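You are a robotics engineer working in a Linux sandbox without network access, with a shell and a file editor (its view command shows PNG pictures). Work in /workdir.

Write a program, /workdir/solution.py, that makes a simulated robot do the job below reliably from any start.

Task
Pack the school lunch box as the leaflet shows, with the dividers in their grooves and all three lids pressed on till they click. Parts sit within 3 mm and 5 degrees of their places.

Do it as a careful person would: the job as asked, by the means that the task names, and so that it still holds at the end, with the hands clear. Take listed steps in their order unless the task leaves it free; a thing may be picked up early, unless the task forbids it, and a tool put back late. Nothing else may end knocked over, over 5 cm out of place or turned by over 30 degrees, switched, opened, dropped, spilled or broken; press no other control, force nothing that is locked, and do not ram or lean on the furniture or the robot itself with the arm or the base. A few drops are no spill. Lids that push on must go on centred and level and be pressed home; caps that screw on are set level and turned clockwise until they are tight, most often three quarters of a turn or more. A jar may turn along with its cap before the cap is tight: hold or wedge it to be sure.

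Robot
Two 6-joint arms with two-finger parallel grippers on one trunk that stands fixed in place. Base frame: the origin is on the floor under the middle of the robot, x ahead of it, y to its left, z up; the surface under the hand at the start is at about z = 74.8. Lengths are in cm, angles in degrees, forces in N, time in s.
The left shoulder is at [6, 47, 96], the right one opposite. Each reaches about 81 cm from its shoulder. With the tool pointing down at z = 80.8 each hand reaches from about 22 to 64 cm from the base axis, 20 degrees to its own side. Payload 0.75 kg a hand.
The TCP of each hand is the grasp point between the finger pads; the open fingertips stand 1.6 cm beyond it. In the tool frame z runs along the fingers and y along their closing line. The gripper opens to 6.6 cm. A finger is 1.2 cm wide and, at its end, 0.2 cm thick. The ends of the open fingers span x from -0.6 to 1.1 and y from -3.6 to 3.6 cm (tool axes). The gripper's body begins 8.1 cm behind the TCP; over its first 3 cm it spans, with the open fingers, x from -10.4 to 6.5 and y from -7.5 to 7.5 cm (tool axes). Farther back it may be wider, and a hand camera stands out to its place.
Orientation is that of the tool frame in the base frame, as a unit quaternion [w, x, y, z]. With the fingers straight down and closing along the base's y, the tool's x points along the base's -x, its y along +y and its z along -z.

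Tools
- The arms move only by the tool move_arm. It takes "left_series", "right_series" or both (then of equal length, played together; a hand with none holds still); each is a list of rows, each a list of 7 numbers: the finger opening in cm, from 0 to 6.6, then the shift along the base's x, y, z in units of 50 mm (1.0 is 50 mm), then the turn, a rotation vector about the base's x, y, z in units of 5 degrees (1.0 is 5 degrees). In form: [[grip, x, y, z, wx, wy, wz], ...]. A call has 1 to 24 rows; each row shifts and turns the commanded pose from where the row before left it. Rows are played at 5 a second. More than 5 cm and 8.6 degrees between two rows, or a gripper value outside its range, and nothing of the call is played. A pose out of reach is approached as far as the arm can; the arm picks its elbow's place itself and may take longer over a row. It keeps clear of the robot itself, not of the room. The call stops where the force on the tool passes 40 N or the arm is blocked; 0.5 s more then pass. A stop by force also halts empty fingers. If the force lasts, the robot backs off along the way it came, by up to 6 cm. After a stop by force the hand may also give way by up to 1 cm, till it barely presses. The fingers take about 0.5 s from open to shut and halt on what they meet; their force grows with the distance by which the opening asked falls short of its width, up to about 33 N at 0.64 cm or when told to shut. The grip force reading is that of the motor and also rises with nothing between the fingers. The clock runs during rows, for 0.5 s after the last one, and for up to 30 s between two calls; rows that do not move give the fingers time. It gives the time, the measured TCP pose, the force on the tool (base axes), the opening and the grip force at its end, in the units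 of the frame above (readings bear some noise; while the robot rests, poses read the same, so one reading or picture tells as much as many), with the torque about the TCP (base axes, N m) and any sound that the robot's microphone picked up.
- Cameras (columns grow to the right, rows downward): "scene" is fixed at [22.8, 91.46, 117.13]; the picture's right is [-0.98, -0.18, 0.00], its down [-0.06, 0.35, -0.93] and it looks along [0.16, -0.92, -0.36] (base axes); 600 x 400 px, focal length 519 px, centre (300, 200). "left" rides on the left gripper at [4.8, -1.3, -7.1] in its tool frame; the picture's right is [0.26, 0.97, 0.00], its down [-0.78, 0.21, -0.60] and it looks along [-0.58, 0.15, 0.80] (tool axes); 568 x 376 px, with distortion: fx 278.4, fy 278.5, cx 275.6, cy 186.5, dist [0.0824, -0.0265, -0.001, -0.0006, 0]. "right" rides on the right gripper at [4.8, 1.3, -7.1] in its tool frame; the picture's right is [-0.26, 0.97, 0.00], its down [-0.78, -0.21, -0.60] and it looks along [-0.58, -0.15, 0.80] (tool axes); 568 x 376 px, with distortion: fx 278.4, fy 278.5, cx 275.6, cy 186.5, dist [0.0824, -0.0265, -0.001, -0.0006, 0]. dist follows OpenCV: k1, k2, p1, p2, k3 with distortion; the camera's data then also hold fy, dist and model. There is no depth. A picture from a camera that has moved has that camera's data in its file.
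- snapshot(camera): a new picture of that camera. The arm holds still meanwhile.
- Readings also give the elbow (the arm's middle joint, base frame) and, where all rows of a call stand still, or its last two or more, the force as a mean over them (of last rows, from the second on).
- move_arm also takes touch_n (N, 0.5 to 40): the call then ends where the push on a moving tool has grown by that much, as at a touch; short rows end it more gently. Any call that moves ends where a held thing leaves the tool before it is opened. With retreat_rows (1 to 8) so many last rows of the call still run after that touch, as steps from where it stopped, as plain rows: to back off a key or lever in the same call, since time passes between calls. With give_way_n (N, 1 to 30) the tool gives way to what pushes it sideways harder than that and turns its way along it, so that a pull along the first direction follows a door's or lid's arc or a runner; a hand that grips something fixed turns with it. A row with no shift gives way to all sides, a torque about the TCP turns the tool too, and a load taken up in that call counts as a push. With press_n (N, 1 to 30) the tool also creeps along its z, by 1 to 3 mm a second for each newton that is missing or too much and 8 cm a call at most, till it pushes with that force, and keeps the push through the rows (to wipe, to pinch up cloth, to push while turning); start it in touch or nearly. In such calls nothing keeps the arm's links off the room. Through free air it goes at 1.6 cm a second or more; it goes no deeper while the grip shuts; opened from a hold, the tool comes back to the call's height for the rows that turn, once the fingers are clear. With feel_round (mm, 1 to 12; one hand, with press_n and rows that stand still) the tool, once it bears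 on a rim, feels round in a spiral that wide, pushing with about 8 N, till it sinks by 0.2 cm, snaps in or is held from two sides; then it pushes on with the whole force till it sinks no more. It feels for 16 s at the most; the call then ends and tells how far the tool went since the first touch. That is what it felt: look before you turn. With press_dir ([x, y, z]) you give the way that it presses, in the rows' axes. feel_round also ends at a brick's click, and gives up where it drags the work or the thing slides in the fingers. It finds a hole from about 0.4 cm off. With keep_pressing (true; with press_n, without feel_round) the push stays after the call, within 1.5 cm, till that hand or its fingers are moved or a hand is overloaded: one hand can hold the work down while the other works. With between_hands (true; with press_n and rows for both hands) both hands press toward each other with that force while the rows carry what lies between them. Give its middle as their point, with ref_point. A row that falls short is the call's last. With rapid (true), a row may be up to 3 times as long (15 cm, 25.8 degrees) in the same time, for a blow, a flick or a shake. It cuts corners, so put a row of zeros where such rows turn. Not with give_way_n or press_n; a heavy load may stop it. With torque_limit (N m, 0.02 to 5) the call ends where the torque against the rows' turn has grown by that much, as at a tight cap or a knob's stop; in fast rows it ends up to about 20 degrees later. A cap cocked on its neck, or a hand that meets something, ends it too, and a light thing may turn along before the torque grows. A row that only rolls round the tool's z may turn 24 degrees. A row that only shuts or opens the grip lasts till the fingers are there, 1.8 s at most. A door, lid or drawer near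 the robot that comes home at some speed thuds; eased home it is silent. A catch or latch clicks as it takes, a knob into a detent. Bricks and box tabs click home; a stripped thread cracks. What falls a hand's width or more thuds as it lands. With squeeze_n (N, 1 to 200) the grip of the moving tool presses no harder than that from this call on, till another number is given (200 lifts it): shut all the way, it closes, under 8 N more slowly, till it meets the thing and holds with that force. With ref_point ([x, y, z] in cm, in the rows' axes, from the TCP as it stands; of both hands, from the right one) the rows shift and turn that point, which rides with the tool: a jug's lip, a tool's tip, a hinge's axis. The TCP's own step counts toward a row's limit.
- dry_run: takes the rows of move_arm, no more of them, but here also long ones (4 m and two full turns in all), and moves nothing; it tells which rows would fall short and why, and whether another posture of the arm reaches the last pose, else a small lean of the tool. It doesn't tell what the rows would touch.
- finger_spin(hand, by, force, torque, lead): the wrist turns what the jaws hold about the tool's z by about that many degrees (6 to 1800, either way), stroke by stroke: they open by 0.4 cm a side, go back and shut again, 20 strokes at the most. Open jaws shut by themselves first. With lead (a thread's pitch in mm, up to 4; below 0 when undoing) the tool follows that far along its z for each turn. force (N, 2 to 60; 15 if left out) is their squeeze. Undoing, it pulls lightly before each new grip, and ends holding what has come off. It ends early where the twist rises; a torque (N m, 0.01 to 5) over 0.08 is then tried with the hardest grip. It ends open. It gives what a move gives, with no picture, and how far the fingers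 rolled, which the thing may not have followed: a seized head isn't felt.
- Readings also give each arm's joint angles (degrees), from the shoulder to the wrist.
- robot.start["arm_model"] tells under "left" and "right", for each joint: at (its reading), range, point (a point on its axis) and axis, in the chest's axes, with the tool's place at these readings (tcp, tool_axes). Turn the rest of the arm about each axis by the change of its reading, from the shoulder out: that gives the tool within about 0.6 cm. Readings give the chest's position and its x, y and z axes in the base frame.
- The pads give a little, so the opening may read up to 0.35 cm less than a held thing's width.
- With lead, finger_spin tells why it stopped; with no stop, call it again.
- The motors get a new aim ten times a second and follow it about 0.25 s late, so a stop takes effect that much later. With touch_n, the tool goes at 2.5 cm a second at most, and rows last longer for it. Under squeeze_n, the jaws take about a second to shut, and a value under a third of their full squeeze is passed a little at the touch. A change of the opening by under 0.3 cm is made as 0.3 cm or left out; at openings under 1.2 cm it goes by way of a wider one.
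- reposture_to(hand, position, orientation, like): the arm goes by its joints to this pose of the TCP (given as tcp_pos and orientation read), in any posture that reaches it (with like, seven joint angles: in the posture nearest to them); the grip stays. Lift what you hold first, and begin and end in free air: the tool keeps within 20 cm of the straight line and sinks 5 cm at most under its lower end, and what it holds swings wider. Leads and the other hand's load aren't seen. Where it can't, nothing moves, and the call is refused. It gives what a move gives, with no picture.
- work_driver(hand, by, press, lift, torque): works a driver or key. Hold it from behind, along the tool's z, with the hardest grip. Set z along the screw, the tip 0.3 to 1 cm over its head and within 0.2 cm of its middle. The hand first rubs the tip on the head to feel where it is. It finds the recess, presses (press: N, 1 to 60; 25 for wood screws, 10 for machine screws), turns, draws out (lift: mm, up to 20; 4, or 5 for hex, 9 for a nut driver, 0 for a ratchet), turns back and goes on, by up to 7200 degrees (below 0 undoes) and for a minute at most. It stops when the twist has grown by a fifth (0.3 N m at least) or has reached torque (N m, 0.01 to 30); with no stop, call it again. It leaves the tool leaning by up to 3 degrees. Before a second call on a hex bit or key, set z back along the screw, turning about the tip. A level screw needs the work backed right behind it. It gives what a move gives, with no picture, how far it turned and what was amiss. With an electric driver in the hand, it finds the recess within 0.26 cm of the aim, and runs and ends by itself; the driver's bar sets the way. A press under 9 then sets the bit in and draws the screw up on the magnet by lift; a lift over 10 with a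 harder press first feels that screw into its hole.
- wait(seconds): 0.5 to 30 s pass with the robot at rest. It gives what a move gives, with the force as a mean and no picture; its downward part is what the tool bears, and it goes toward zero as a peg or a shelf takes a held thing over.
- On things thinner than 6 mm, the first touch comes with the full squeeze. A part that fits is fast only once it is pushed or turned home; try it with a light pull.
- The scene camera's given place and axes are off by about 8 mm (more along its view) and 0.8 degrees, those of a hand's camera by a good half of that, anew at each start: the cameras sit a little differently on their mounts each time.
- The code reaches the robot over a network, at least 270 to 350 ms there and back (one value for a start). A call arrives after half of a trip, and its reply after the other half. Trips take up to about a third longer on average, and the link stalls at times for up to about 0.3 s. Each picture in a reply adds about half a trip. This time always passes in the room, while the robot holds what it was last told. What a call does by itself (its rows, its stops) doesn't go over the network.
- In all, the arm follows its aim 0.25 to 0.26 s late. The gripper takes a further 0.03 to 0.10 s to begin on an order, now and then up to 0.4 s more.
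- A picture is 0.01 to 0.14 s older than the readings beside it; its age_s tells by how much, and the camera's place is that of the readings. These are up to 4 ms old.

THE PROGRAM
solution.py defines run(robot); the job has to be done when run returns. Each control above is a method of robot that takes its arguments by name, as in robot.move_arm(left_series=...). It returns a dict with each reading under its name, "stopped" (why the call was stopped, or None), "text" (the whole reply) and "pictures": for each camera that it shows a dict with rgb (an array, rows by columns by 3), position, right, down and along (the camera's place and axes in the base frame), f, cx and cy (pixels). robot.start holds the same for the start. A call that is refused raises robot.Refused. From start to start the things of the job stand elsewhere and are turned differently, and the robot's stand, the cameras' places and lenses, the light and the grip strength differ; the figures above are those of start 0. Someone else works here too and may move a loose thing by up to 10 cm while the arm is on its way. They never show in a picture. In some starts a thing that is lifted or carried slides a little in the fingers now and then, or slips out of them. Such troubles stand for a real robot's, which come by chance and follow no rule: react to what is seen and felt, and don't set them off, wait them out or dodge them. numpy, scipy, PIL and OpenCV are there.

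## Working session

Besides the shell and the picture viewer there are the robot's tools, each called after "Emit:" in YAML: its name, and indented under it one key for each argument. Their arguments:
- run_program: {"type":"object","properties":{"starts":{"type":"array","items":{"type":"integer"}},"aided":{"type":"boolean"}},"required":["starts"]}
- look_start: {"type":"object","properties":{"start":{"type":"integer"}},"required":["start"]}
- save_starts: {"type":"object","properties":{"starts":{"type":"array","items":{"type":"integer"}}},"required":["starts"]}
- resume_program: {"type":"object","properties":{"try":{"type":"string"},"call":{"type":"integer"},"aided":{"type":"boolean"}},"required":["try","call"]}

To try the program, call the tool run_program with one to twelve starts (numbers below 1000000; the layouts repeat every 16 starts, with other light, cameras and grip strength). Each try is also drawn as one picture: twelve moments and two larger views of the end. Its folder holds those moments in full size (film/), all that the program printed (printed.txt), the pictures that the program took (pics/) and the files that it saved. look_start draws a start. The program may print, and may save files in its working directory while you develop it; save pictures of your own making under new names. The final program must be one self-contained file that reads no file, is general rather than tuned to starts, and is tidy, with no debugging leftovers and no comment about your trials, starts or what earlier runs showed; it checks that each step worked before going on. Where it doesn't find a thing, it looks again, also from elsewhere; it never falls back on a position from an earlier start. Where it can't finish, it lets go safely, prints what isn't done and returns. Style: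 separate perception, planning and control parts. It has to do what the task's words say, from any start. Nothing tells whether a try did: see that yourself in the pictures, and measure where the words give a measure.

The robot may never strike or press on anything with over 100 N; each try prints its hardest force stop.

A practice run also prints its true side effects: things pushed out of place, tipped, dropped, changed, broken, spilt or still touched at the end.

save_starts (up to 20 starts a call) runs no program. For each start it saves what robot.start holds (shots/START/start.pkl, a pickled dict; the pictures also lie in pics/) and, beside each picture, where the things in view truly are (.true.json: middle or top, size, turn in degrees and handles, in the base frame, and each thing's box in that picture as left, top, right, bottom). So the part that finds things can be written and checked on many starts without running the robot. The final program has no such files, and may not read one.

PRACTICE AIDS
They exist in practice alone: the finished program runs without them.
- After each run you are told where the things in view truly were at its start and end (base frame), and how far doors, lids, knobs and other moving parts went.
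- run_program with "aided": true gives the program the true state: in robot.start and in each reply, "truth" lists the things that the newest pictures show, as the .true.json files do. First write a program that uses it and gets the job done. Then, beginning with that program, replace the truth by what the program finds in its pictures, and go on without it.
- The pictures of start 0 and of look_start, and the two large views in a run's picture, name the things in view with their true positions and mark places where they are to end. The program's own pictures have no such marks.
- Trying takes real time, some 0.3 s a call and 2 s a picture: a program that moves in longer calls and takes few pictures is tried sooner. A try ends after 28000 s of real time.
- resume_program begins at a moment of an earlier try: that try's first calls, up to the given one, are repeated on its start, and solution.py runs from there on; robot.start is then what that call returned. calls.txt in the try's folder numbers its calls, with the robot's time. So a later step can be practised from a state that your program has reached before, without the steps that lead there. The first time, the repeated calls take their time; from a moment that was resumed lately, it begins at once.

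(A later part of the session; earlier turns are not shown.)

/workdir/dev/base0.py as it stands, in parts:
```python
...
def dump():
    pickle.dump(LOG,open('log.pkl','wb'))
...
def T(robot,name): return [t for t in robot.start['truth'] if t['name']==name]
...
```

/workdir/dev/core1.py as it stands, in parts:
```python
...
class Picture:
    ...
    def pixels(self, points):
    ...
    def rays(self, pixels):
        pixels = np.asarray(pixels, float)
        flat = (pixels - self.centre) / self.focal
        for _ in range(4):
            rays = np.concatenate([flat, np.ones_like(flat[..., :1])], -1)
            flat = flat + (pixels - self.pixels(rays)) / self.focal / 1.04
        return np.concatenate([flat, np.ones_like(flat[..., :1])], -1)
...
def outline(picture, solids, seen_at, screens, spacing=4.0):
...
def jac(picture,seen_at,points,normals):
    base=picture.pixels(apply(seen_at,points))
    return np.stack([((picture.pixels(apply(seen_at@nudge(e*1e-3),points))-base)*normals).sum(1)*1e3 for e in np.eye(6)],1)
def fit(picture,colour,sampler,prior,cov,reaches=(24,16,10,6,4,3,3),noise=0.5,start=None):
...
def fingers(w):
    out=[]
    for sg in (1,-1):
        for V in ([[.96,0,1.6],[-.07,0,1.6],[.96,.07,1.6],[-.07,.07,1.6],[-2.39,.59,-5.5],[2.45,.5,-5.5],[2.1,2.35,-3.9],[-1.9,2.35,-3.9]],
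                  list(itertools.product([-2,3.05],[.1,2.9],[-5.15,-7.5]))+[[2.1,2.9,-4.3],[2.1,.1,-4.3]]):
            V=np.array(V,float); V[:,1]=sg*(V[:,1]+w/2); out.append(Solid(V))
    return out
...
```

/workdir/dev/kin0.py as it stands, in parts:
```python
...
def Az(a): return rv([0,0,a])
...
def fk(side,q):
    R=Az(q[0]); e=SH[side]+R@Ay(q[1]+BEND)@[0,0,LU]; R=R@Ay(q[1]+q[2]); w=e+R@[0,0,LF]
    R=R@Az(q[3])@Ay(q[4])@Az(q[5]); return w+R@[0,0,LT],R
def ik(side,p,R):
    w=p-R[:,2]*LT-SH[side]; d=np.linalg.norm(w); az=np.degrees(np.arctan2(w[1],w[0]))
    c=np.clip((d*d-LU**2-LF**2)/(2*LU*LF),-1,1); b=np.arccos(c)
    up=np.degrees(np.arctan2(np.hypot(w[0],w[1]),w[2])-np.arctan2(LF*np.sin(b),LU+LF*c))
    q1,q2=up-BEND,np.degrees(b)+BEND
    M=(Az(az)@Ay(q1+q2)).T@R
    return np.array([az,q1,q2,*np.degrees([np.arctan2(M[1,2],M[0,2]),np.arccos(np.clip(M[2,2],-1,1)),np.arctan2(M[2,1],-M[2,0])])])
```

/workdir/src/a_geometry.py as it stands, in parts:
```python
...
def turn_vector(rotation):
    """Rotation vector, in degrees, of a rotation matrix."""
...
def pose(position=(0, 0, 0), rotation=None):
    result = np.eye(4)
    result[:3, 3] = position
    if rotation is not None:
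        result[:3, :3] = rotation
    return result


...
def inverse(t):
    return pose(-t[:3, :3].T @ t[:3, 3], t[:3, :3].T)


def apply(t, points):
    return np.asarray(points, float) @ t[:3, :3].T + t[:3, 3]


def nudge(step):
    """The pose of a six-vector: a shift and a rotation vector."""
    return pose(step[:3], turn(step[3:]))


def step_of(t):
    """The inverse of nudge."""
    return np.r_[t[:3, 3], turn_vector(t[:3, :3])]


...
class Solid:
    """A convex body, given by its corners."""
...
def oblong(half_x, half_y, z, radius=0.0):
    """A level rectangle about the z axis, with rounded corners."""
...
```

View /workdir/view/a.png

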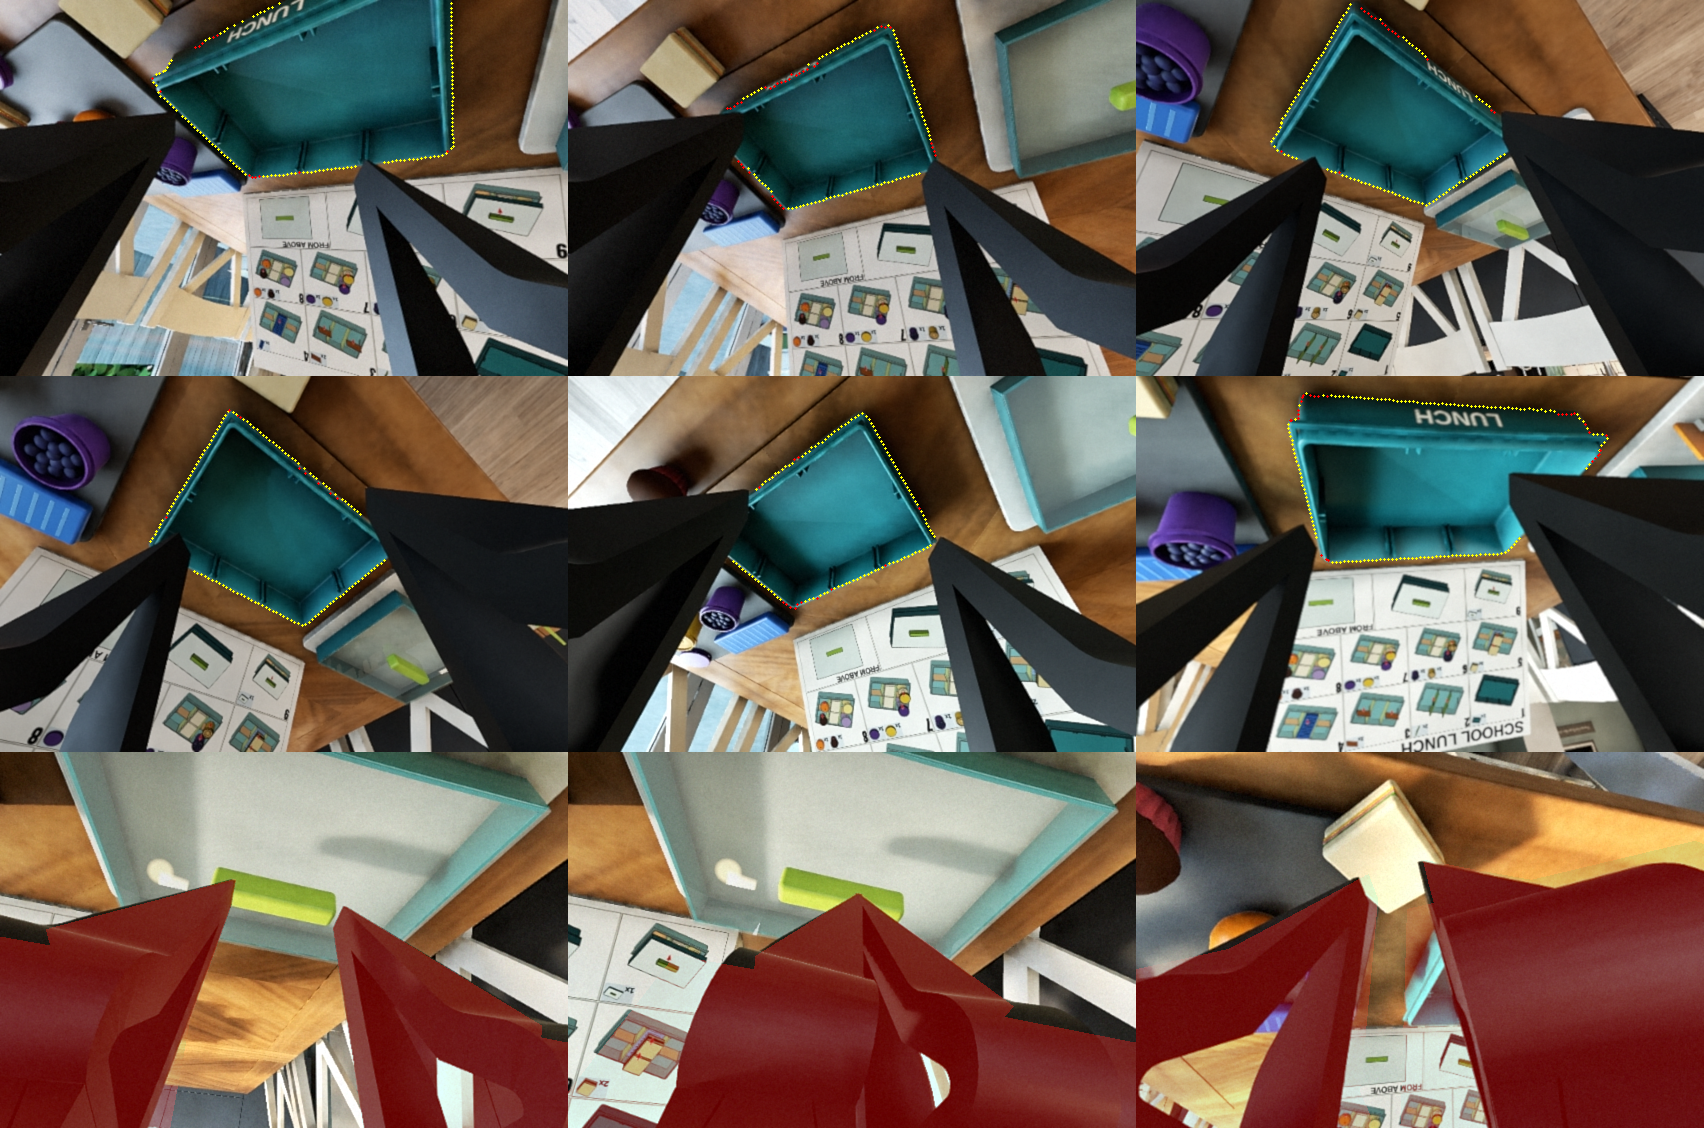

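```bash
cd /workdir; cat > dev/t4.py <<'EOF'
import sys; sys.path.insert(0,'/workdir/dev')
from core1 import *; from mont import *; import kin0
np.set_printoptions(precision=2,suppress=True,linewidth=200,sign=' ')
res=pickle.load(open('/workdir/view/res3.pkl','rb'))
def verts(d):
    a,b,a0,b0,fz,ft,r,rb,h=d
    return [np.vstack([oblong(b,a,h-.05,r),oblong(b-.05,a-.05,h,r),oblong(b0,a0,rb,r),oblong(b0-rb*.3,a0-rb*.3,rb*.3,r),oblong(b0-rb,a0-rb,0,r)]),np.vstack([oblong(8.2,11.2,fz,.1),oblong(8.2,11.2,fz-ft,.1)])]
d=np.array([10.7,7.7,10.7,7.7,3.6,.2,.5,.15,4.6]); d0=d.copy(); bias=0
def support(pic,T,d,uv,nrm,which):
    # distance of the outline along the normal, by the support function of the tangent plane
    r0=pic.rays(uv); r1=pic.rays(uv+np.c_[-nrm[:,1],nrm[:,0]]); n=np.cross(r1,r0); n/=np.linalg.norm(n,axis=1,keepdims=True)
    n*=np.sign(((pic.rays(uv+nrm)-r0)*n).sum(1))[:,None]
    return n
for it in range(4):
    A=np.zeros((10,10));g=np.zeros(10); E=[]
    V=verts(d); sol=[Solid(v) for v in V]
    for r in res:
        p=r['pic']; scr=[(inverse(r['tic']),fingers(6.61))]
        prior=r['tic']@inverse(r['tool'])@r['B']
        f=fit(p,'teal',lambda T:outline(p,sol,T,scr),prior,np.diag(np.r_[1.5,1.5,1.5,3,3,3]**2),(5,3),start=r['f']['step']); r['f']=f
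        P=f['points']; Vall=np.vstack(V)
        # express every sample by its two nearest collinear corners
        Jd=np.zeros((len(P),10)); Jd[:,9]=1
        ids=[];
        for s,v,o in zip(sol,V,(0,len(V[0]))):
            c=apply(f['T'],v); h=cv2.convexHull((c[:,:2]/c[:,2:]).astype(np.float32),returnPoints=False).ravel()+o
            ids+=list(zip(h,np.roll(h,-1)))
        ids=np.array(ids); a,b=Vall[ids[:,0]],Vall[ids[:,1]]
        t=np.clip(((P[:,None]-a)*(b-a)).sum(-1)/((b-a)**2).sum(-1),0,1); dist=np.linalg.norm(a+t[...,None]*(b-a)-P[:,None],axis=-1); k=dist.argmin(1); t=t[np.arange(len(P)),k][:,None]
        def pr(d): W=np.vstack(verts(d)); return (p.pixels(apply(f['T'],W[ids[k,0]]*(1-t)+W[ids[k,1]]*t))*f['normals']).sum(1)
        b0=pr(d)
        for j in range(9): Jd[:,j]=(pr(d+np.eye(9)[j]*1e-3)-b0)*1e3
        e=(f['uv']*f['normals']).sum(1)-b0; J=jac(p,f['T'],P,f['normals']); w=1/(1+(e/.6)**2); E.append(e)
        Hp=J.T@(J*w[:,None])+np.eye(6)*.1; C=Jd.T@(J*w[:,None])
        A+=Jd.T@(Jd*w[:,None])-C@np.linalg.solve(Hp,C.T); g+=Jd.T@(w*e)-C@np.linalg.solve(Hp,J.T@(w*e))
    W=np.diag(1/np.r_[1,1,1,1,1,.1,.5,.1,.003,.002]**2)
    x=np.linalg.solve(A+W,g-W@np.r_[d-d0,0]); d=d+x[:9]; print(d,x[9],np.median(np.abs(np.concatenate(E))))
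for r in res:
    true=r['B']@inverse(r['f']['T'])@r['tic']; r['true']=true
pickle.dump([{k:v for k,v in r.items() if k!='pic'} for r in res],open('/workdir/view/res4.pkl','wb'))
for r in res[:36]:
    q=kin0.ik(r['side'],r['tool'][:3,3],r['tool'][:3,:3]); qt=kin0.ik(r['side'],r['true'][:3,3],r['true'][:3,:3])
    print(r['side'][0],r['tag'][:3],q.round().astype(int),r['true'][:3,3]-r['tool'][:3,3],turn_vector(r['true'][:3,:3]@r['tool'][:3,:3].T),qt-q,r['f']['good'])
EOF
time python3 dev/t4.py
```

```text
[ 10.75   7.74  10.72   7.73   3.68   0.22   0.55   0.24   4.6 ] -9.569121829242364e-05 0.1878707942712481
[ 10.79   7.77  10.74   7.75   3.74   0.25   0.59   0.29   4.6 ] -6.875580065171382e-05 0.18794510189289326
[ 10.82   7.79  10.76   7.76   3.78   0.29   0.61   0.32   4.6 ] -5.9947249388677014e-05 0.1857589702249811
[ 10.85   7.81  10.77   7.77   3.82   0.32   0.62   0.33   4.6 ] -6.332856883433779e-05 0.18920190863838116
l box [-52  13 105   2  36  -7] [-0.06 -0.43  0.3 ] [-2.74  1.03  4.34] [-0.31 -0.3   0.27 -0.15 -1.38 -5.18] 133
l box [-53  13  98   7  50 -20] [-0.23 -0.45  0.38] [-2.61  1.18  4.24] [-0.22 -0.37 -0.05 -0.97 -0.6  -4.48] 119
l box [-44  24  76  -6  72  30] [-0.13 -0.46  0.2 ] [-1.81  0.58  3.99] [-0.05 -0.46  0.56 -1.21 -1.34 -3.73] 144
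l box [-48  29  66  -1  87  25] [-0.05 -0.08  0.25] [-2.58  0.59  3.94] [ 0.77 -1.29  1.7  -2.19 -2.02 -2.92] 155
l bac [-48  29  66  -1  87  24] [-0.12 -0.17  0.24] [-2.78  0.62  3.85] [ 0.72 -1.35  1.81 -2.36 -2.2  -2.86] 155
l bac [-48  30  65  -1  87  25] [ 0.01 -0.08  0.21] [-2.78  0.71  4.05] [ 0.94 -1.28  1.76 -2.46 -2.17 -2.82] 158
l box [-40  25  83  -6  67  32] [-0.71 -0.09 -0.42] [-2.75 -2.78  4.5 ] [-0.8  -3.23  6.43  0.05 -7.58 -4.62] 135
l box [-39   7 110 -13  45  30] [-0.09 -0.22  0.58] [-2.22  1.02  4.66] [ 0.02 -0.99  0.51 -1.22 -0.83 -4.2 ] 112
l box [-47  12  89  -1  70  -1] [-0.82 -0.25 -0.33] [-2.89 -1.15  3.82] [-0.88 -2.38  4.34 -0.3  -4.94 -4.63] 108
l box [-44  17  93 -10  53  27] [ 0.02 -0.47  0.23] [-2.38  0.9   4.42] [-0.07 -0.37  0.56 -1.26 -1.78 -4.  ] 165
l bac [-43  17  94 -10  52  27] [-0.14 -0.51  0.27] [-2.1   0.8   4.25] [-0.36 -0.49  0.59 -0.85 -1.61 -4.3 ] 164
l bac [-43  18  93 -11  52  28] [ 0.03 -0.36  0.3 ] [-1.96  0.76  4.51] [-0.11 -0.49  0.52 -0.79 -1.5  -4.32] 164
l box [-72  31  64  22  78 -75] [-0.36 -0.28  0.24] [-3.43  1.23  3.37] [ 0.16 -0.93  0.85 -1.69 -1.54 -3.87] 133
l box [-60  30  60   6  87 -54] [-0.26 -0.47  0.38] [-2.36  1.25  3.72] [ 0.29 -0.25 -0.4  -2.06 -0.47 -3.5 ] 155
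l box [-45  30  57   0  96  18] [ 0.06  0.19  0.02] [-3.21  0.68  3.67] [ 1.36 -1.89  3.13 -2.85 -3.05 -2.35] 180
l box [-63  31  75  21  67 -73] [-0.25 -0.31  0.15] [-3.32  0.97  3.71] [ 0.24 -0.68  0.62 -1.72 -1.4  -3.7 ] 171
l bac [-63  31  74  21  68 -74] [-0.37 -0.48  0.18] [-3.34  1.06  3.42] [ 0.08 -0.53  0.28 -1.87 -1.23 -3.48] 172
l bac [-64  31  74  21  67 -73] [-0.22 -0.29  0.19] [-3.28  1.23  3.79] [ 0.34 -0.61  0.39 -1.96 -1.14 -3.53] 173
r box [ 50  29  58   2  88 -12] [ 0.22  0.3  -0.23] [ 0.97  1.2   0.78] [-0.61  1.   -1.19  1.65  0.29 -1.3 ] 202
r box [55 39 55 -4 78 27] [-0.01  0.22 -0.18] [ 0.43  0.85 -0.14] [-0.19  0.65 -0.85  0.97  0.34 -0.12] 137
r box [54 16 92  1 53 -1] [-0.02 -0.09 -0.11] [ 0.56  0.6  -0.11] [-0.39 -0.14  0.46  1.09 -0.41 -0.66] 117
r box [63 25 66 -6 79 39] [-0.13  0.34 -0.14] [-0.1   1.08  0.01] [-0.05  1.02 -1.49  0.95  1.04 -0.2 ] 117
r bac [63 25 66 -7 80 39] [-0.18  0.19 -0.21] [ 0.14  1.07  0.2 ] [-0.13  0.49 -0.49  1.07  0.32 -0.4 ] 117
r bac [63 27 66 -7 80 39] [-0.14  0.08 -0.26] [ 0.43  1.19  0.4 ] [-0.34  0.13  0.17  1.36 -0.24 -0.8 ] 109
r box [ 44  25  68   7  79 -30] [ 0.19  0.04 -0.08] [ 1.42  0.93  0.63] [-0.84  0.22 -0.02  1.93 -0.3  -1.63] 182
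r box [ 64  17  97 -18  45  41] [ 0.01 -0.18 -0.42] [ 0.23  0.49 -0.22] [-0.31  0.05  0.71  0.52 -0.81 -0.09] 127
r box [ 65  24  92 -26  45  57] [ 0.11 -0.21 -0.4 ] [-0.04  0.94 -0.32] [-0.52  0.25  0.15  1.16 -0.2  -0.72] 150
r box [ 44  38  54   8  79 -35] [ 0.05  0.1  -0.04] [ 1.06  0.8   0.53] [-0.48  0.22 -0.15  1.52 -0.07 -1.08] 164
r bac [ 44  40  51   9  80 -36] [-0.03  0.13 -0.03] [ 1.25  0.59  0.03] [-0.35 -0.22  0.63  1.4  -0.76 -0.55] 170
r bac [ 44  40  52   8  79 -35] [ 0.07  0.09  0.11] [ 1.45  0.65  0.47] [-0.55 -0.13  0.23  1.68 -0.46 -1.18] 171
r box [ 53  36  52   1  91   1] [-0.06  0.07 -0.2 ] [ 0.82  1.03  0.31] [-0.4   0.02  0.36  1.33 -0.4  -0.69] 132
r box [ 47  36  57   6  76 -25] [ 0.28  0.06 -0.14] [ 1.34  1.31  0.5 ] [-0.9   0.65 -0.73  2.16  0.2  -1.54] 178
r box [ 74  40  59 -26  76  80] [ 0.   -0.07 -0.17] [-0.49  1.91 -0.14] [-0.59  0.66 -1.42  1.95  1.31 -1.42] 159
r box [ 68  40  62 -25  67  68] [ 0.13 -0.2  -0.41] [ 0.09  1.65  0.19] [-0.76  0.11  0.13  1.87 -0.22 -1.38] 139
r bac [ 68  38  64 -25  66  67] [ 0.09 -0.17 -0.36] [-0.18  1.5  -0.19] [-0.6   0.38 -0.42  1.61  0.45 -1.02] 138
r bac [ 68  41  62 -25  67  68] [ 0.07 -0.28 -0.45] [ 0.1   1.64  0.25] [-0.73 -0.12  0.63  1.8  -0.52 -1.31] 175
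real	0m8.905s
user	0m8.266s
sys	0m0.816s
```

```bash
cd /workdir; cat > dev/t5.py <<'EOF'
import sys; sys.path.insert(0,'/workdir/dev')
from core1 import *; from mont import *; import kin0
from scipy.optimize import least_squares
np.set_printoptions(precision=2,suppress=True,linewidth=200,sign=' ')
res=pickle.load(open('/workdir/view/res3.pkl','rb'))
def verts(d):
    a,b,a0,b0,fz,ft,r,rb,h=d
    return [np.vstack([oblong(b,a,h-.05,r),oblong(b-.05,a-.05,h,r),oblong(b0,a0,rb,r),oblong(b0-rb*.3,a0-rb*.3,rb*.3,r),oblong(b0-rb,a0-rb,0,r)]),np.vstack([oblong(8.2,11.2,fz,.1),oblong(8.2,11.2,fz-ft,.1)])]
sol=[Solid(v) for v in verts([10.8,7.8,10.78,7.78,3.75,.3,.6,.3,4.6])]
for r in res:
    p=r['pic']; scr=[(inverse(r['tic']),fingers(6.61))]
    prior=r['tic']@inverse(r['tool'])@r['B']
    r['f']=fit(p,'teal',lambda T:outline(p,sol,T,scr),prior,np.diag(np.r_[1.5,1.5,1.5,3,3,3]**2),(8,5,3,3),start=r['f']['step'])
    r['qq']=kin0.ik(r['side'],r['tool'][:3,3],r['tool'][:3,:3]); del r['pic']
pickle.dump(res,open('/workdir/view/res5.pkl','wb'))
EOF
python3 dev/t5.py; cat > dev/t6.py <<'EOF'
import sys; sys.path.insert(0,'/workdir/dev')
from core1 import *; from mont import *; import kin0
np.set_printoptions(precision=2,suppress=True,linewidth=200,sign=' ')
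res=pickle.load(open('/workdir/view/res5.pkl','rb'))
def basis(r,names):
    side,q=r['side'],r['qq']; T0=pose(*kin0.fk(side,q)); cols=[]
    Jq=np.stack([step_of(inverse(T0)@pose(*kin0.fk(side,q+e*1e-3)))*1e3 for e in np.eye(6)],1)
    R=T0[:3,:3]; F=np.array(r['F'])
    for n in names:
        if n=='joint': cols.append(Jq)
        if n=='toolp': cols.append(np.eye(6)[:,:3])
        if n=='toolr': cols.append(np.eye(6)[:,3:])
        if n=='basep': cols.append(np.vstack([R.T,np.zeros((3,3))]))
        if n=='baser': cols.append(np.vstack([np.zeros((3,3)),R.T]))
        if n=='jointr': cols.append(Jq*np.r_[0,0,0,1,1,1][:,None])
        if n=='grav':
            a=np.radians([q[1]+11.3,q[1]+q[2]]); hz=R[:,2]@kin0.Az(q[0])[:,0]
            cols.append(np.c_[Jq[:,1]*(np.sin(a[0])*1.5+np.sin(a[1])+hz*.3-1.5),Jq[:,2]*(np.sin(a[1])+hz*.3-1),Jq[:,4]*hz])
        if n=='fric':
            tau=(R@Jq[:3]).T@F; cols.append(Jq[:,:3]*np.tanh(tau[:3]/[1.5,4,2]))
    return np.hstack(cols)
for names in (['joint'],['joint','toolr'],['joint','toolp'],['joint','jointr'],['basep','baser'],['toolp','toolr'],['joint','toolp','toolr'],['joint','toolp','toolr','grav'],['joint','toolp','toolr','fric']):
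    print(names); tot=[]
    for key in sorted({(r['run'],r['side']) for r in res}):
        Q=[r for r in res if (r['run'],r['side'])==key and r['f']['good']>100 and r['f']['good']>.8*r['f']['n']]
        A=[];y=[];Ls=[]
        for r in Q:
            true=r['B']@inverse(r['f']['T'])@r['tic']; z=step_of(inverse(r['tool'])@true)
            G=np.stack([step_of(inverse(r['f']['T'])@r['tic']@inverse(true@nudge(e*1e-3))@r['B'])*1e3 for e in np.eye(6)],1)
            C=np.linalg.inv(G.T@r['f']['H']@G+np.eye(6)*1e-3)*4+np.diag(np.r_[.04,.04,.04,.1,.1,.1]**2); L=np.linalg.inv(np.linalg.cholesky(C))
            A.append(basis(r,names)); y.append(z); Ls.append(L)
        AA=np.vstack([L@a for L,a in zip(Ls,A)]); yy=np.concatenate([L@z for L,z in zip(Ls,y)])
        x=np.linalg.solve(AA.T@AA+np.eye(AA.shape[1])/4,AA.T@yy); e=np.array([z-a@x for a,z in zip(A,y)])
        chi=np.mean((yy-AA@x)**2); tot.append(chi)
        if len(names)>=3 or names==['joint','toolr']: print('  ',key[0][4:],key[1][0],len(Q),'%.2f'%chi,x,np.median(np.abs(e),0))
    print('   chi',np.array(tot))
EOF
python3 dev/t6.py
```

```text
['joint']
   chi [ 0.74  1.4   0.97  2.63  0.62  1.62  1.26]
['joint', 'toolr']
   start1 l 8 0.68 [-0.   -0.37  0.56 -0.26 -0.74  0.9   0.21 -0.01  0.9 ] [ 0.12  0.1   0.06  0.4   0.33  0.35]
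   start0 l 18 1.23 [ 0.14 -0.46  0.22 -1.55 -1.08 -1.89  0.03  0.32 -1.89] [ 0.16  0.13  0.09  0.42  0.37  0.15]
   start0 r 18 0.57 [-0.6   0.08  0.21  1.81 -0.3  -0.57  0.42 -0.24 -0.57] [ 0.03  0.1   0.06  0.35  0.19  0.16]
   start4 l 12 2.06 [ 0.46  0.78 -0.6   0.21  2.43  1.88 -0.46 -0.56  1.88] [ 0.22  0.28  0.16  0.77  0.65  0.19]
   start4 r 18 0.55 [-0.02 -0.13 -0.11  0.84 -0.35  0.41  0.05 -0.19  0.41] [ 0.09  0.18  0.06  0.44  0.18  0.19]
   start9 l 15 1.59 [ 0.3  -0.01  0.03 -0.45  0.19  3.64 -0.14 -0.13  3.64] [ 0.27  0.24  0.1   0.55  0.35  0.21]
   start9 r 18 1.19 [-1.25 -0.29 -0.12  4.15  0.46 -0.5   0.14  0.1  -0.5 ] [ 0.12  0.19  0.09  0.45  0.15  0.15]
   chi [ 0.68  1.23  0.57  2.06  0.55  1.59  1.19]
['joint', 'toolp']
   chi [ 0.54  1.04  0.68  1.99  0.58  1.59  1.1 ]
['joint', 'jointr']
   chi [ 0.65  1.3   0.58  2.24  0.55  1.56  1.  ]
['basep', 'baser']
   chi [  1.6    4.16   7.24   9.49   0.96   9.16  13.67]
['toolp', 'toolr']
   chi [  1.94  26.79  13.36  26.99   7.29   2.16  60.15]
['joint', 'toolp', 'toolr']
   start1 l 8 0.52 [ 0.02 -0.81  0.9  -0.24 -0.86  0.93 -0.06 -0.01  0.25  0.18  0.07  0.93] [ 0.09  0.14  0.11  0.48  0.28  0.31]
   start0 l 18 1.04 [ 0.15 -0.45 -0.08 -1.57 -0.83 -1.8   0.26 -0.    0.21 -0.04 -0.12 -1.8 ] [ 0.1   0.15  0.11  0.46  0.33  0.1 ]
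   start0 r 18 0.56 [-0.62  0.17  0.21  1.82 -0.33 -0.57 -0.05  0.04 -0.1   0.47 -0.19 -0.57] [ 0.05  0.1   0.06  0.33  0.16  0.17]
   start4 l 12 1.94 [ 0.23 -0.03  0.2   0.31  2.01  1.79 -0.04  0.31  0.29 -0.05 -0.4   1.79] [ 0.2   0.24  0.18  0.65  0.57  0.25]
   start4 r 18 0.53 [-0.01  0.1  -0.31  0.82 -0.26  0.42 -0.01 -0.08 -0.12 -0.17 -0.22  0.42] [ 0.11  0.14  0.07  0.29  0.23  0.19]
   start9 l 15 1.49 [ 0.38 -0.51  0.32 -0.56  0.1   3.74  0.14 -0.12  0.42 -0.46 -0.18  3.74] [ 0.14  0.26  0.14  0.66  0.25  0.18]
   start9 r 18 1.08 [-1.09  0.06 -0.14  4.05  0.32 -0.39 -0.13 -0.16 -0.31 -0.12  0.17 -0.39] [ 0.13  0.15  0.1   0.29  0.3   0.13]
   chi [ 0.52  1.04  0.56  1.94  0.53  1.49  1.08]
['joint', 'toolp', 'toolr', 'grav']
   start1 l 8 0.45 [-0.02 -0.91  0.63 -0.14 -0.6   0.9  -0.05 -0.    0.35  0.31  0.1   0.9   0.2  -0.93  0.66] [ 0.09  0.13  0.09  0.53  0.32  0.3 ]
   start0 l 18 1.02 [ 0.14 -0.4  -0.06 -1.56 -0.85 -1.81  0.25 -0.    0.16 -0.04 -0.14 -1.81  0.   -0.66 -0.09] [ 0.11  0.15  0.11  0.46  0.33  0.11]
   start0 r 18 0.55 [-0.62  0.37  0.03  1.82 -0.22 -0.57 -0.03  0.04 -0.13  0.44 -0.25 -0.57 -0.1  -0.12  0.05] [ 0.06  0.1   0.07  0.32  0.17  0.17]
   start4 l 12 1.74 [ 0.49  0.07 -0.47  0.06  2.48  1.94  0.03  0.19  0.54 -0.2  -0.3   1.94 -0.06  0.51  1.15] [ 0.19  0.2   0.13  0.63  0.47  0.22]
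   start4 r 18 0.51 [ 0.   -0.14 -0.14  0.82 -0.38  0.42 -0.02 -0.08 -0.05 -0.13 -0.15  0.42  0.12  0.66  0.1 ] [ 0.1   0.15  0.08  0.33  0.22  0.19]
   start9 l 15 1.49 [ 0.4  -0.28  0.23 -0.58  0.2   3.75  0.13 -0.13  0.31 -0.49 -0.27  3.75 -0.11 -0.13 -0.29] [ 0.14  0.26  0.14  0.63  0.27  0.19]
   start9 r 18 1.06 [-1.04 -0.23  0.07  3.99  0.2  -0.35 -0.18 -0.16 -0.24 -0.11  0.31 -0.35  0.19 -0.3   0.24] [ 0.14  0.15  0.13  0.26  0.3   0.14]
   chi [ 0.45  1.02  0.55  1.74  0.51  1.49  1.06]
['joint', 'toolp', 'toolr', 'fric']
   start1 l 8 0.36 [ 0.03 -0.55  0.63 -0.19 -0.61  0.94 -0.02 -0.04  0.17  0.34 -0.04  0.94 -0.   -0.08 -0.05] [ 0.08  0.12  0.06  0.46  0.24  0.3 ]
   start0 l 18 0.96 [ 0.08 -0.31 -0.19 -1.5  -0.83 -1.85  0.3   0.    0.14 -0.04 -0.14 -1.85  0.11  0.02  0.  ] [ 0.12  0.16  0.09  0.44  0.39  0.07]
   start0 r 18 0.53 [-0.62  0.14  0.22  1.82 -0.32 -0.57 -0.04  0.04 -0.07  0.48 -0.17 -0.57  0.02 -0.02 -0.01] [ 0.05  0.11  0.06  0.34  0.15  0.16]
   start4 l 12 1.80 [ 0.25  0.04  0.24  0.3   1.91  1.81 -0.05  0.3   0.21 -0.05 -0.32  1.81  0.1  -0.1   0.06] [ 0.21  0.23  0.18  0.63  0.54  0.23]
   start4 r 18 0.50 [-0.01  0.08 -0.26  0.82 -0.3   0.42 -0.02 -0.08 -0.12 -0.16 -0.19  0.42 -0.   -0.07  0.04] [ 0.11  0.14  0.06  0.29  0.24  0.18]
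   start9 l 15 1.46 [ 0.38 -0.47  0.2  -0.57  0.17  3.74  0.18 -0.1   0.42 -0.43 -0.18  3.74  0.04  0.04 -0.04] [ 0.16  0.23  0.15  0.62  0.24  0.18]
   start9 r 18 1.02 [-1.07  0.07 -0.1   4.03  0.29 -0.39 -0.13 -0.18 -0.33 -0.17  0.13 -0.39 -0.06 -0.07  0.03] [ 0.12  0.15  0.11  0.26  0.25  0.13]
   chi [ 0.36  0.96  0.53  1.8   0.5   1.46  1.02]
```

```bash
cd /workdir && ls -la . src dev runs view | head -120 && cat src/a_geometry.py
```

```text
.:
total 64
drwxr-xr-x  9 agent agent  4096 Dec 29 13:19 .
drwxr-xr-x 22 root  root   4096 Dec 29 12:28 ..
drwxr-xr-x  2 agent agent  4096 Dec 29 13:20 dev
drwxr-xr-x  2 agent agent  4096 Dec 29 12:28 pics
drwxr-xr-x  9 agent agent  4096 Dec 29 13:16 runs
drwxr-xr-x 18 agent agent  4096 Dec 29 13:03 shots
-rw-r--r--  1 agent agent  5058 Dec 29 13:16 solution.py
drwxr-xr-x  2 agent agent  4096 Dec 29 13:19 src
drwxr-xr-x  3 agent agent  4096 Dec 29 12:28 start0
-rw-r--r--  1 agent agent 19743 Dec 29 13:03 truths.txt
drwxr-xr-x  2 agent agent  4096 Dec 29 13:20 view

dev:
total 64
drwxr-xr-x 2 agent agent 4096 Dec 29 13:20 .
drwxr-xr-x 9 agent agent 4096 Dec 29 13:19 ..
-rw-r--r-- 1 agent agent 2877 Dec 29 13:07 base0.py
-rw-r--r-- 1 agent agent 1470 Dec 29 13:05 cam.py
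-rw-r--r-- 1 agent agent 8213 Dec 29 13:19 core1.py
-rw-r--r-- 1 agent agent 3991 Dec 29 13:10 fit0.py
-rw-r--r-- 1 agent agent 1202 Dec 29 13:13 kin0.py
-rw-r--r-- 1 agent agent 1101 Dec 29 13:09 mont.py
-rw-r--r-- 1 agent agent 1986 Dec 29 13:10 t1.py
-rw-r--r-- 1 agent agent 3977 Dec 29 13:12 t2.py
-rw-r--r-- 1 agent agent 2086 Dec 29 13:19 t3.py
-rw-r--r-- 1 agent agent 2979 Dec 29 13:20 t4.py
-rw-r--r-- 1 agent agent  961 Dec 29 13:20 t5.py
-rw-r--r-- 1 agent agent 2451 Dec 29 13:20 t6.py

runs:
total 36
drwxr-xr-x 9 agent agent 4096 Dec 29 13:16 .
drwxr-xr-x 9 agent agent 4096 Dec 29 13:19 ..
drwxr-xr-x 3 agent agent 4096 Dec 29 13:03 002_start1
drwxr-xr-x 4 agent agent 4096 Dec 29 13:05 003_start0
drwxr-xr-x 4 agent agent 4096 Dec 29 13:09 004_start1
drwxr-xr-x 4 agent agent 4096 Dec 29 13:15 005_start0
drwxr-xr-x 4 agent agent 4096 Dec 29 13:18 006_start0
drwxr-xr-x 4 agent agent 4096 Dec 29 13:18 006_start4
drwxr-xr-x 4 agent agent 4096 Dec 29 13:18 006_start9

src:
total 16
drwxr-xr-x 2 agent agent 4096 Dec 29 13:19 .
drwxr-xr-x 9 agent agent 4096 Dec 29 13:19 ..
-rw-r--r-- 1 agent agent 4626 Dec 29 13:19 a_geometry.py

view:
total 810356
drwxr-xr-x 2 agent agent      4096 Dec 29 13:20 .
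drwxr-xr-x 9 agent agent      4096 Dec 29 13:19 ..
-rw-r--r-- 1 agent agent   2781309 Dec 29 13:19 a.png
-rw-r--r-- 1 agent agent      1756 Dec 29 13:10 cams004.pkl
-rw-r--r-- 1 agent agent   2516473 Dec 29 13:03 m_left0.png
-rw-r--r-- 1 agent agent   2370466 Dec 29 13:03 m_left1.png
-rw-r--r-- 1 agent agent   2551529 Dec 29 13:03 m_right0.png
-rw-r--r-- 1 agent agent   2527133 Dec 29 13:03 m_right1.png
-rw-r--r-- 1 agent agent   3300570 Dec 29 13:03 m_scene0.png
-rw-r--r-- 1 agent agent   3252173 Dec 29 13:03 m_scene1.png
-rw-r--r-- 1 agent agent 807786660 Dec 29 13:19 res3.pkl
-rw-r--r-- 1 agent agent   1356299 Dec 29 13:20 res4.pkl
-rw-r--r-- 1 agent agent   1328628 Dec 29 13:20 res5.pkl
"""Pack the school lunch box as its leaflet shows.

Lengths are in cm, angles in degrees, forces in N. A pose is a 4 x 4 matrix.
The file has five parts: geometry, the arms' kinematics, perception, planning
and control; the job itself comes last.
"""
import itertools

import cv2
import numpy as np
from scipy.ndimage import map_coordinates
from scipy.spatial import ConvexHull

# =============================================================================
# Geometry
# =============================================================================
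DEG = np.pi / 180
X, Y, Z = np.eye(3)


def turn(vector):
    """Rotation matrix of a rotation vector in degrees."""
    return cv2.Rodrigues(np.asarray(vector, float) * DEG)[0]


def turn_vector(rotation):
    """Rotation vector, in degrees, of a rotation matrix."""
    r = rotation
    v = np.array([r[2, 1] - r[1, 2], r[0, 2] - r[2, 0], r[1, 0] - r[0, 1]]) / 2
    sine, cosine = np.linalg.norm(v), (np.trace(r) - 1) / 2
    if sine < 1e-7 and cosine < 0:
        return cv2.Rodrigues(np.ascontiguousarray(r))[0].ravel() / DEG
    return v / DEG * (np.arctan2(sine, cosine) / sine if sine > 1e-12 else 1.0)


def pose(position=(0, 0, 0), rotation=None):
    result = np.eye(4)
    result[:3, 3] = position
    if rotation is not None:
        result[:3, :3] = rotation
    return result


def flat_pose(x, y, z, yaw=0.0):
    return pose((x, y, z), turn(Z * yaw))


def inverse(t):
    return pose(-t[:3, :3].T @ t[:3, 3], t[:3, :3].T)


def apply(t, points):
    return np.asarray(points, float) @ t[:3, :3].T + t[:3, 3]


def nudge(step):
    """The pose of a six-vector: a shift and a rotation vector."""
    return pose(step[:3], turn(step[3:]))


def step_of(t):
    """The inverse of nudge."""
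    return np.r_[t[:3, 3], turn_vector(t[:3, :3])]


def shifted(t, shift):
    return pose(t[:3, 3] + shift, t[:3, :3])


def between(a, b, share):
    """The pose that share of the way from a to b."""
    rotation = turn(share * turn_vector(b[:3, :3] @ a[:3, :3].T)) @ a[:3, :3]
    return pose(a[:3, 3] + share * (b[:3, 3] - a[:3, 3]), rotation)


def gap(a, b):
    """Distance and angle between two poses."""
    step = step_of(inverse(a) @ b)
    return np.linalg.norm(step[:3]), np.linalg.norm(step[3:])


def yaw_of(t):
    return np.arctan2(t[1, 0], t[0, 0]) / DEG


def tilt_of(t):
    return np.arccos(np.clip(t[2, 2], -1, 1)) / DEG


def wrap(angle, period=360.0):
    return (angle + period / 2) % period - period / 2


def quaternion_matrix(q):
    w, x, y, z = np.asarray(q, float) / np.linalg.norm(q)
    return np.array([
        [1 - 2 * (y * y + z * z), 2 * (x * y - w * z), 2 * (x * z + w * y)],
        [2 * (x * y + w * z), 1 - 2 * (x * x + z * z), 2 * (y * z - w * x)],
        [2 * (x * z - w * y), 2 * (y * z + w * x), 1 - 2 * (x * x + y * y)]])


class Solid:
    """A convex body, given by its corners."""

    def __init__(self, *corner_sets):
        hull = ConvexHull(np.vstack(corner_sets))
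        self.corners = hull.points[hull.vertices]
        self.planes = np.unique(np.round(hull.equations, 4), axis=0)

    def depth(self, points):
        """How deep points lie inside; below zero, how far outside at least."""
        return -(points @ self.planes[:, :3].T + self.planes[:, 3]).max(-1)

    def entry(self, origin, directions):
        """Where rays enter, in lengths of their direction; inf for a miss."""
        speed = directions @ self.planes[:, :3].T
        room = -(self.planes[:, :3] @ origin + self.planes[:, 3])
        at = room / np.where(np.abs(speed) < 1e-9, 1e-9, speed)
        enter = np.where(speed < -1e-9, at, 0.0).max(-1)
        leave = np.where(speed >= -1e-9, at, np.inf).min(-1)
        return np.where(np.maximum(enter, 0) < leave, enter, np.inf)


def ring(radius, z, count=40):
    angle = np.arange(count) * 2 * np.pi / count
    return np.c_[radius * np.cos(angle), radius * np.sin(angle), np.full(count, z)]


def oblong(half_x, half_y, z, radius=0.0):
    """A level rectangle about the z axis, with rounded corners."""
    points = []
    for quarter, (sx, sy) in enumerate([(1, 1), (-1, 1), (-1, -1), (1, -1)]):
        angle = (quarter * 90 + np.linspace(0, 90, 4 if radius else 1)) * DEG
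        points += [(sx * (half_x - radius) + radius * np.cos(a),
                    sy * (half_y - radius) + radius * np.sin(a), z) for a in angle]
    return np.array(points)


def block(xs, ys, zs):
    return Solid(list(itertools.product(xs, ys, zs)))


def lathe(*profile):
    """A convex solid of revolution from (radius, z) pairs."""
    return Solid(*[ring(radius, z) for radius, z in profile])
```

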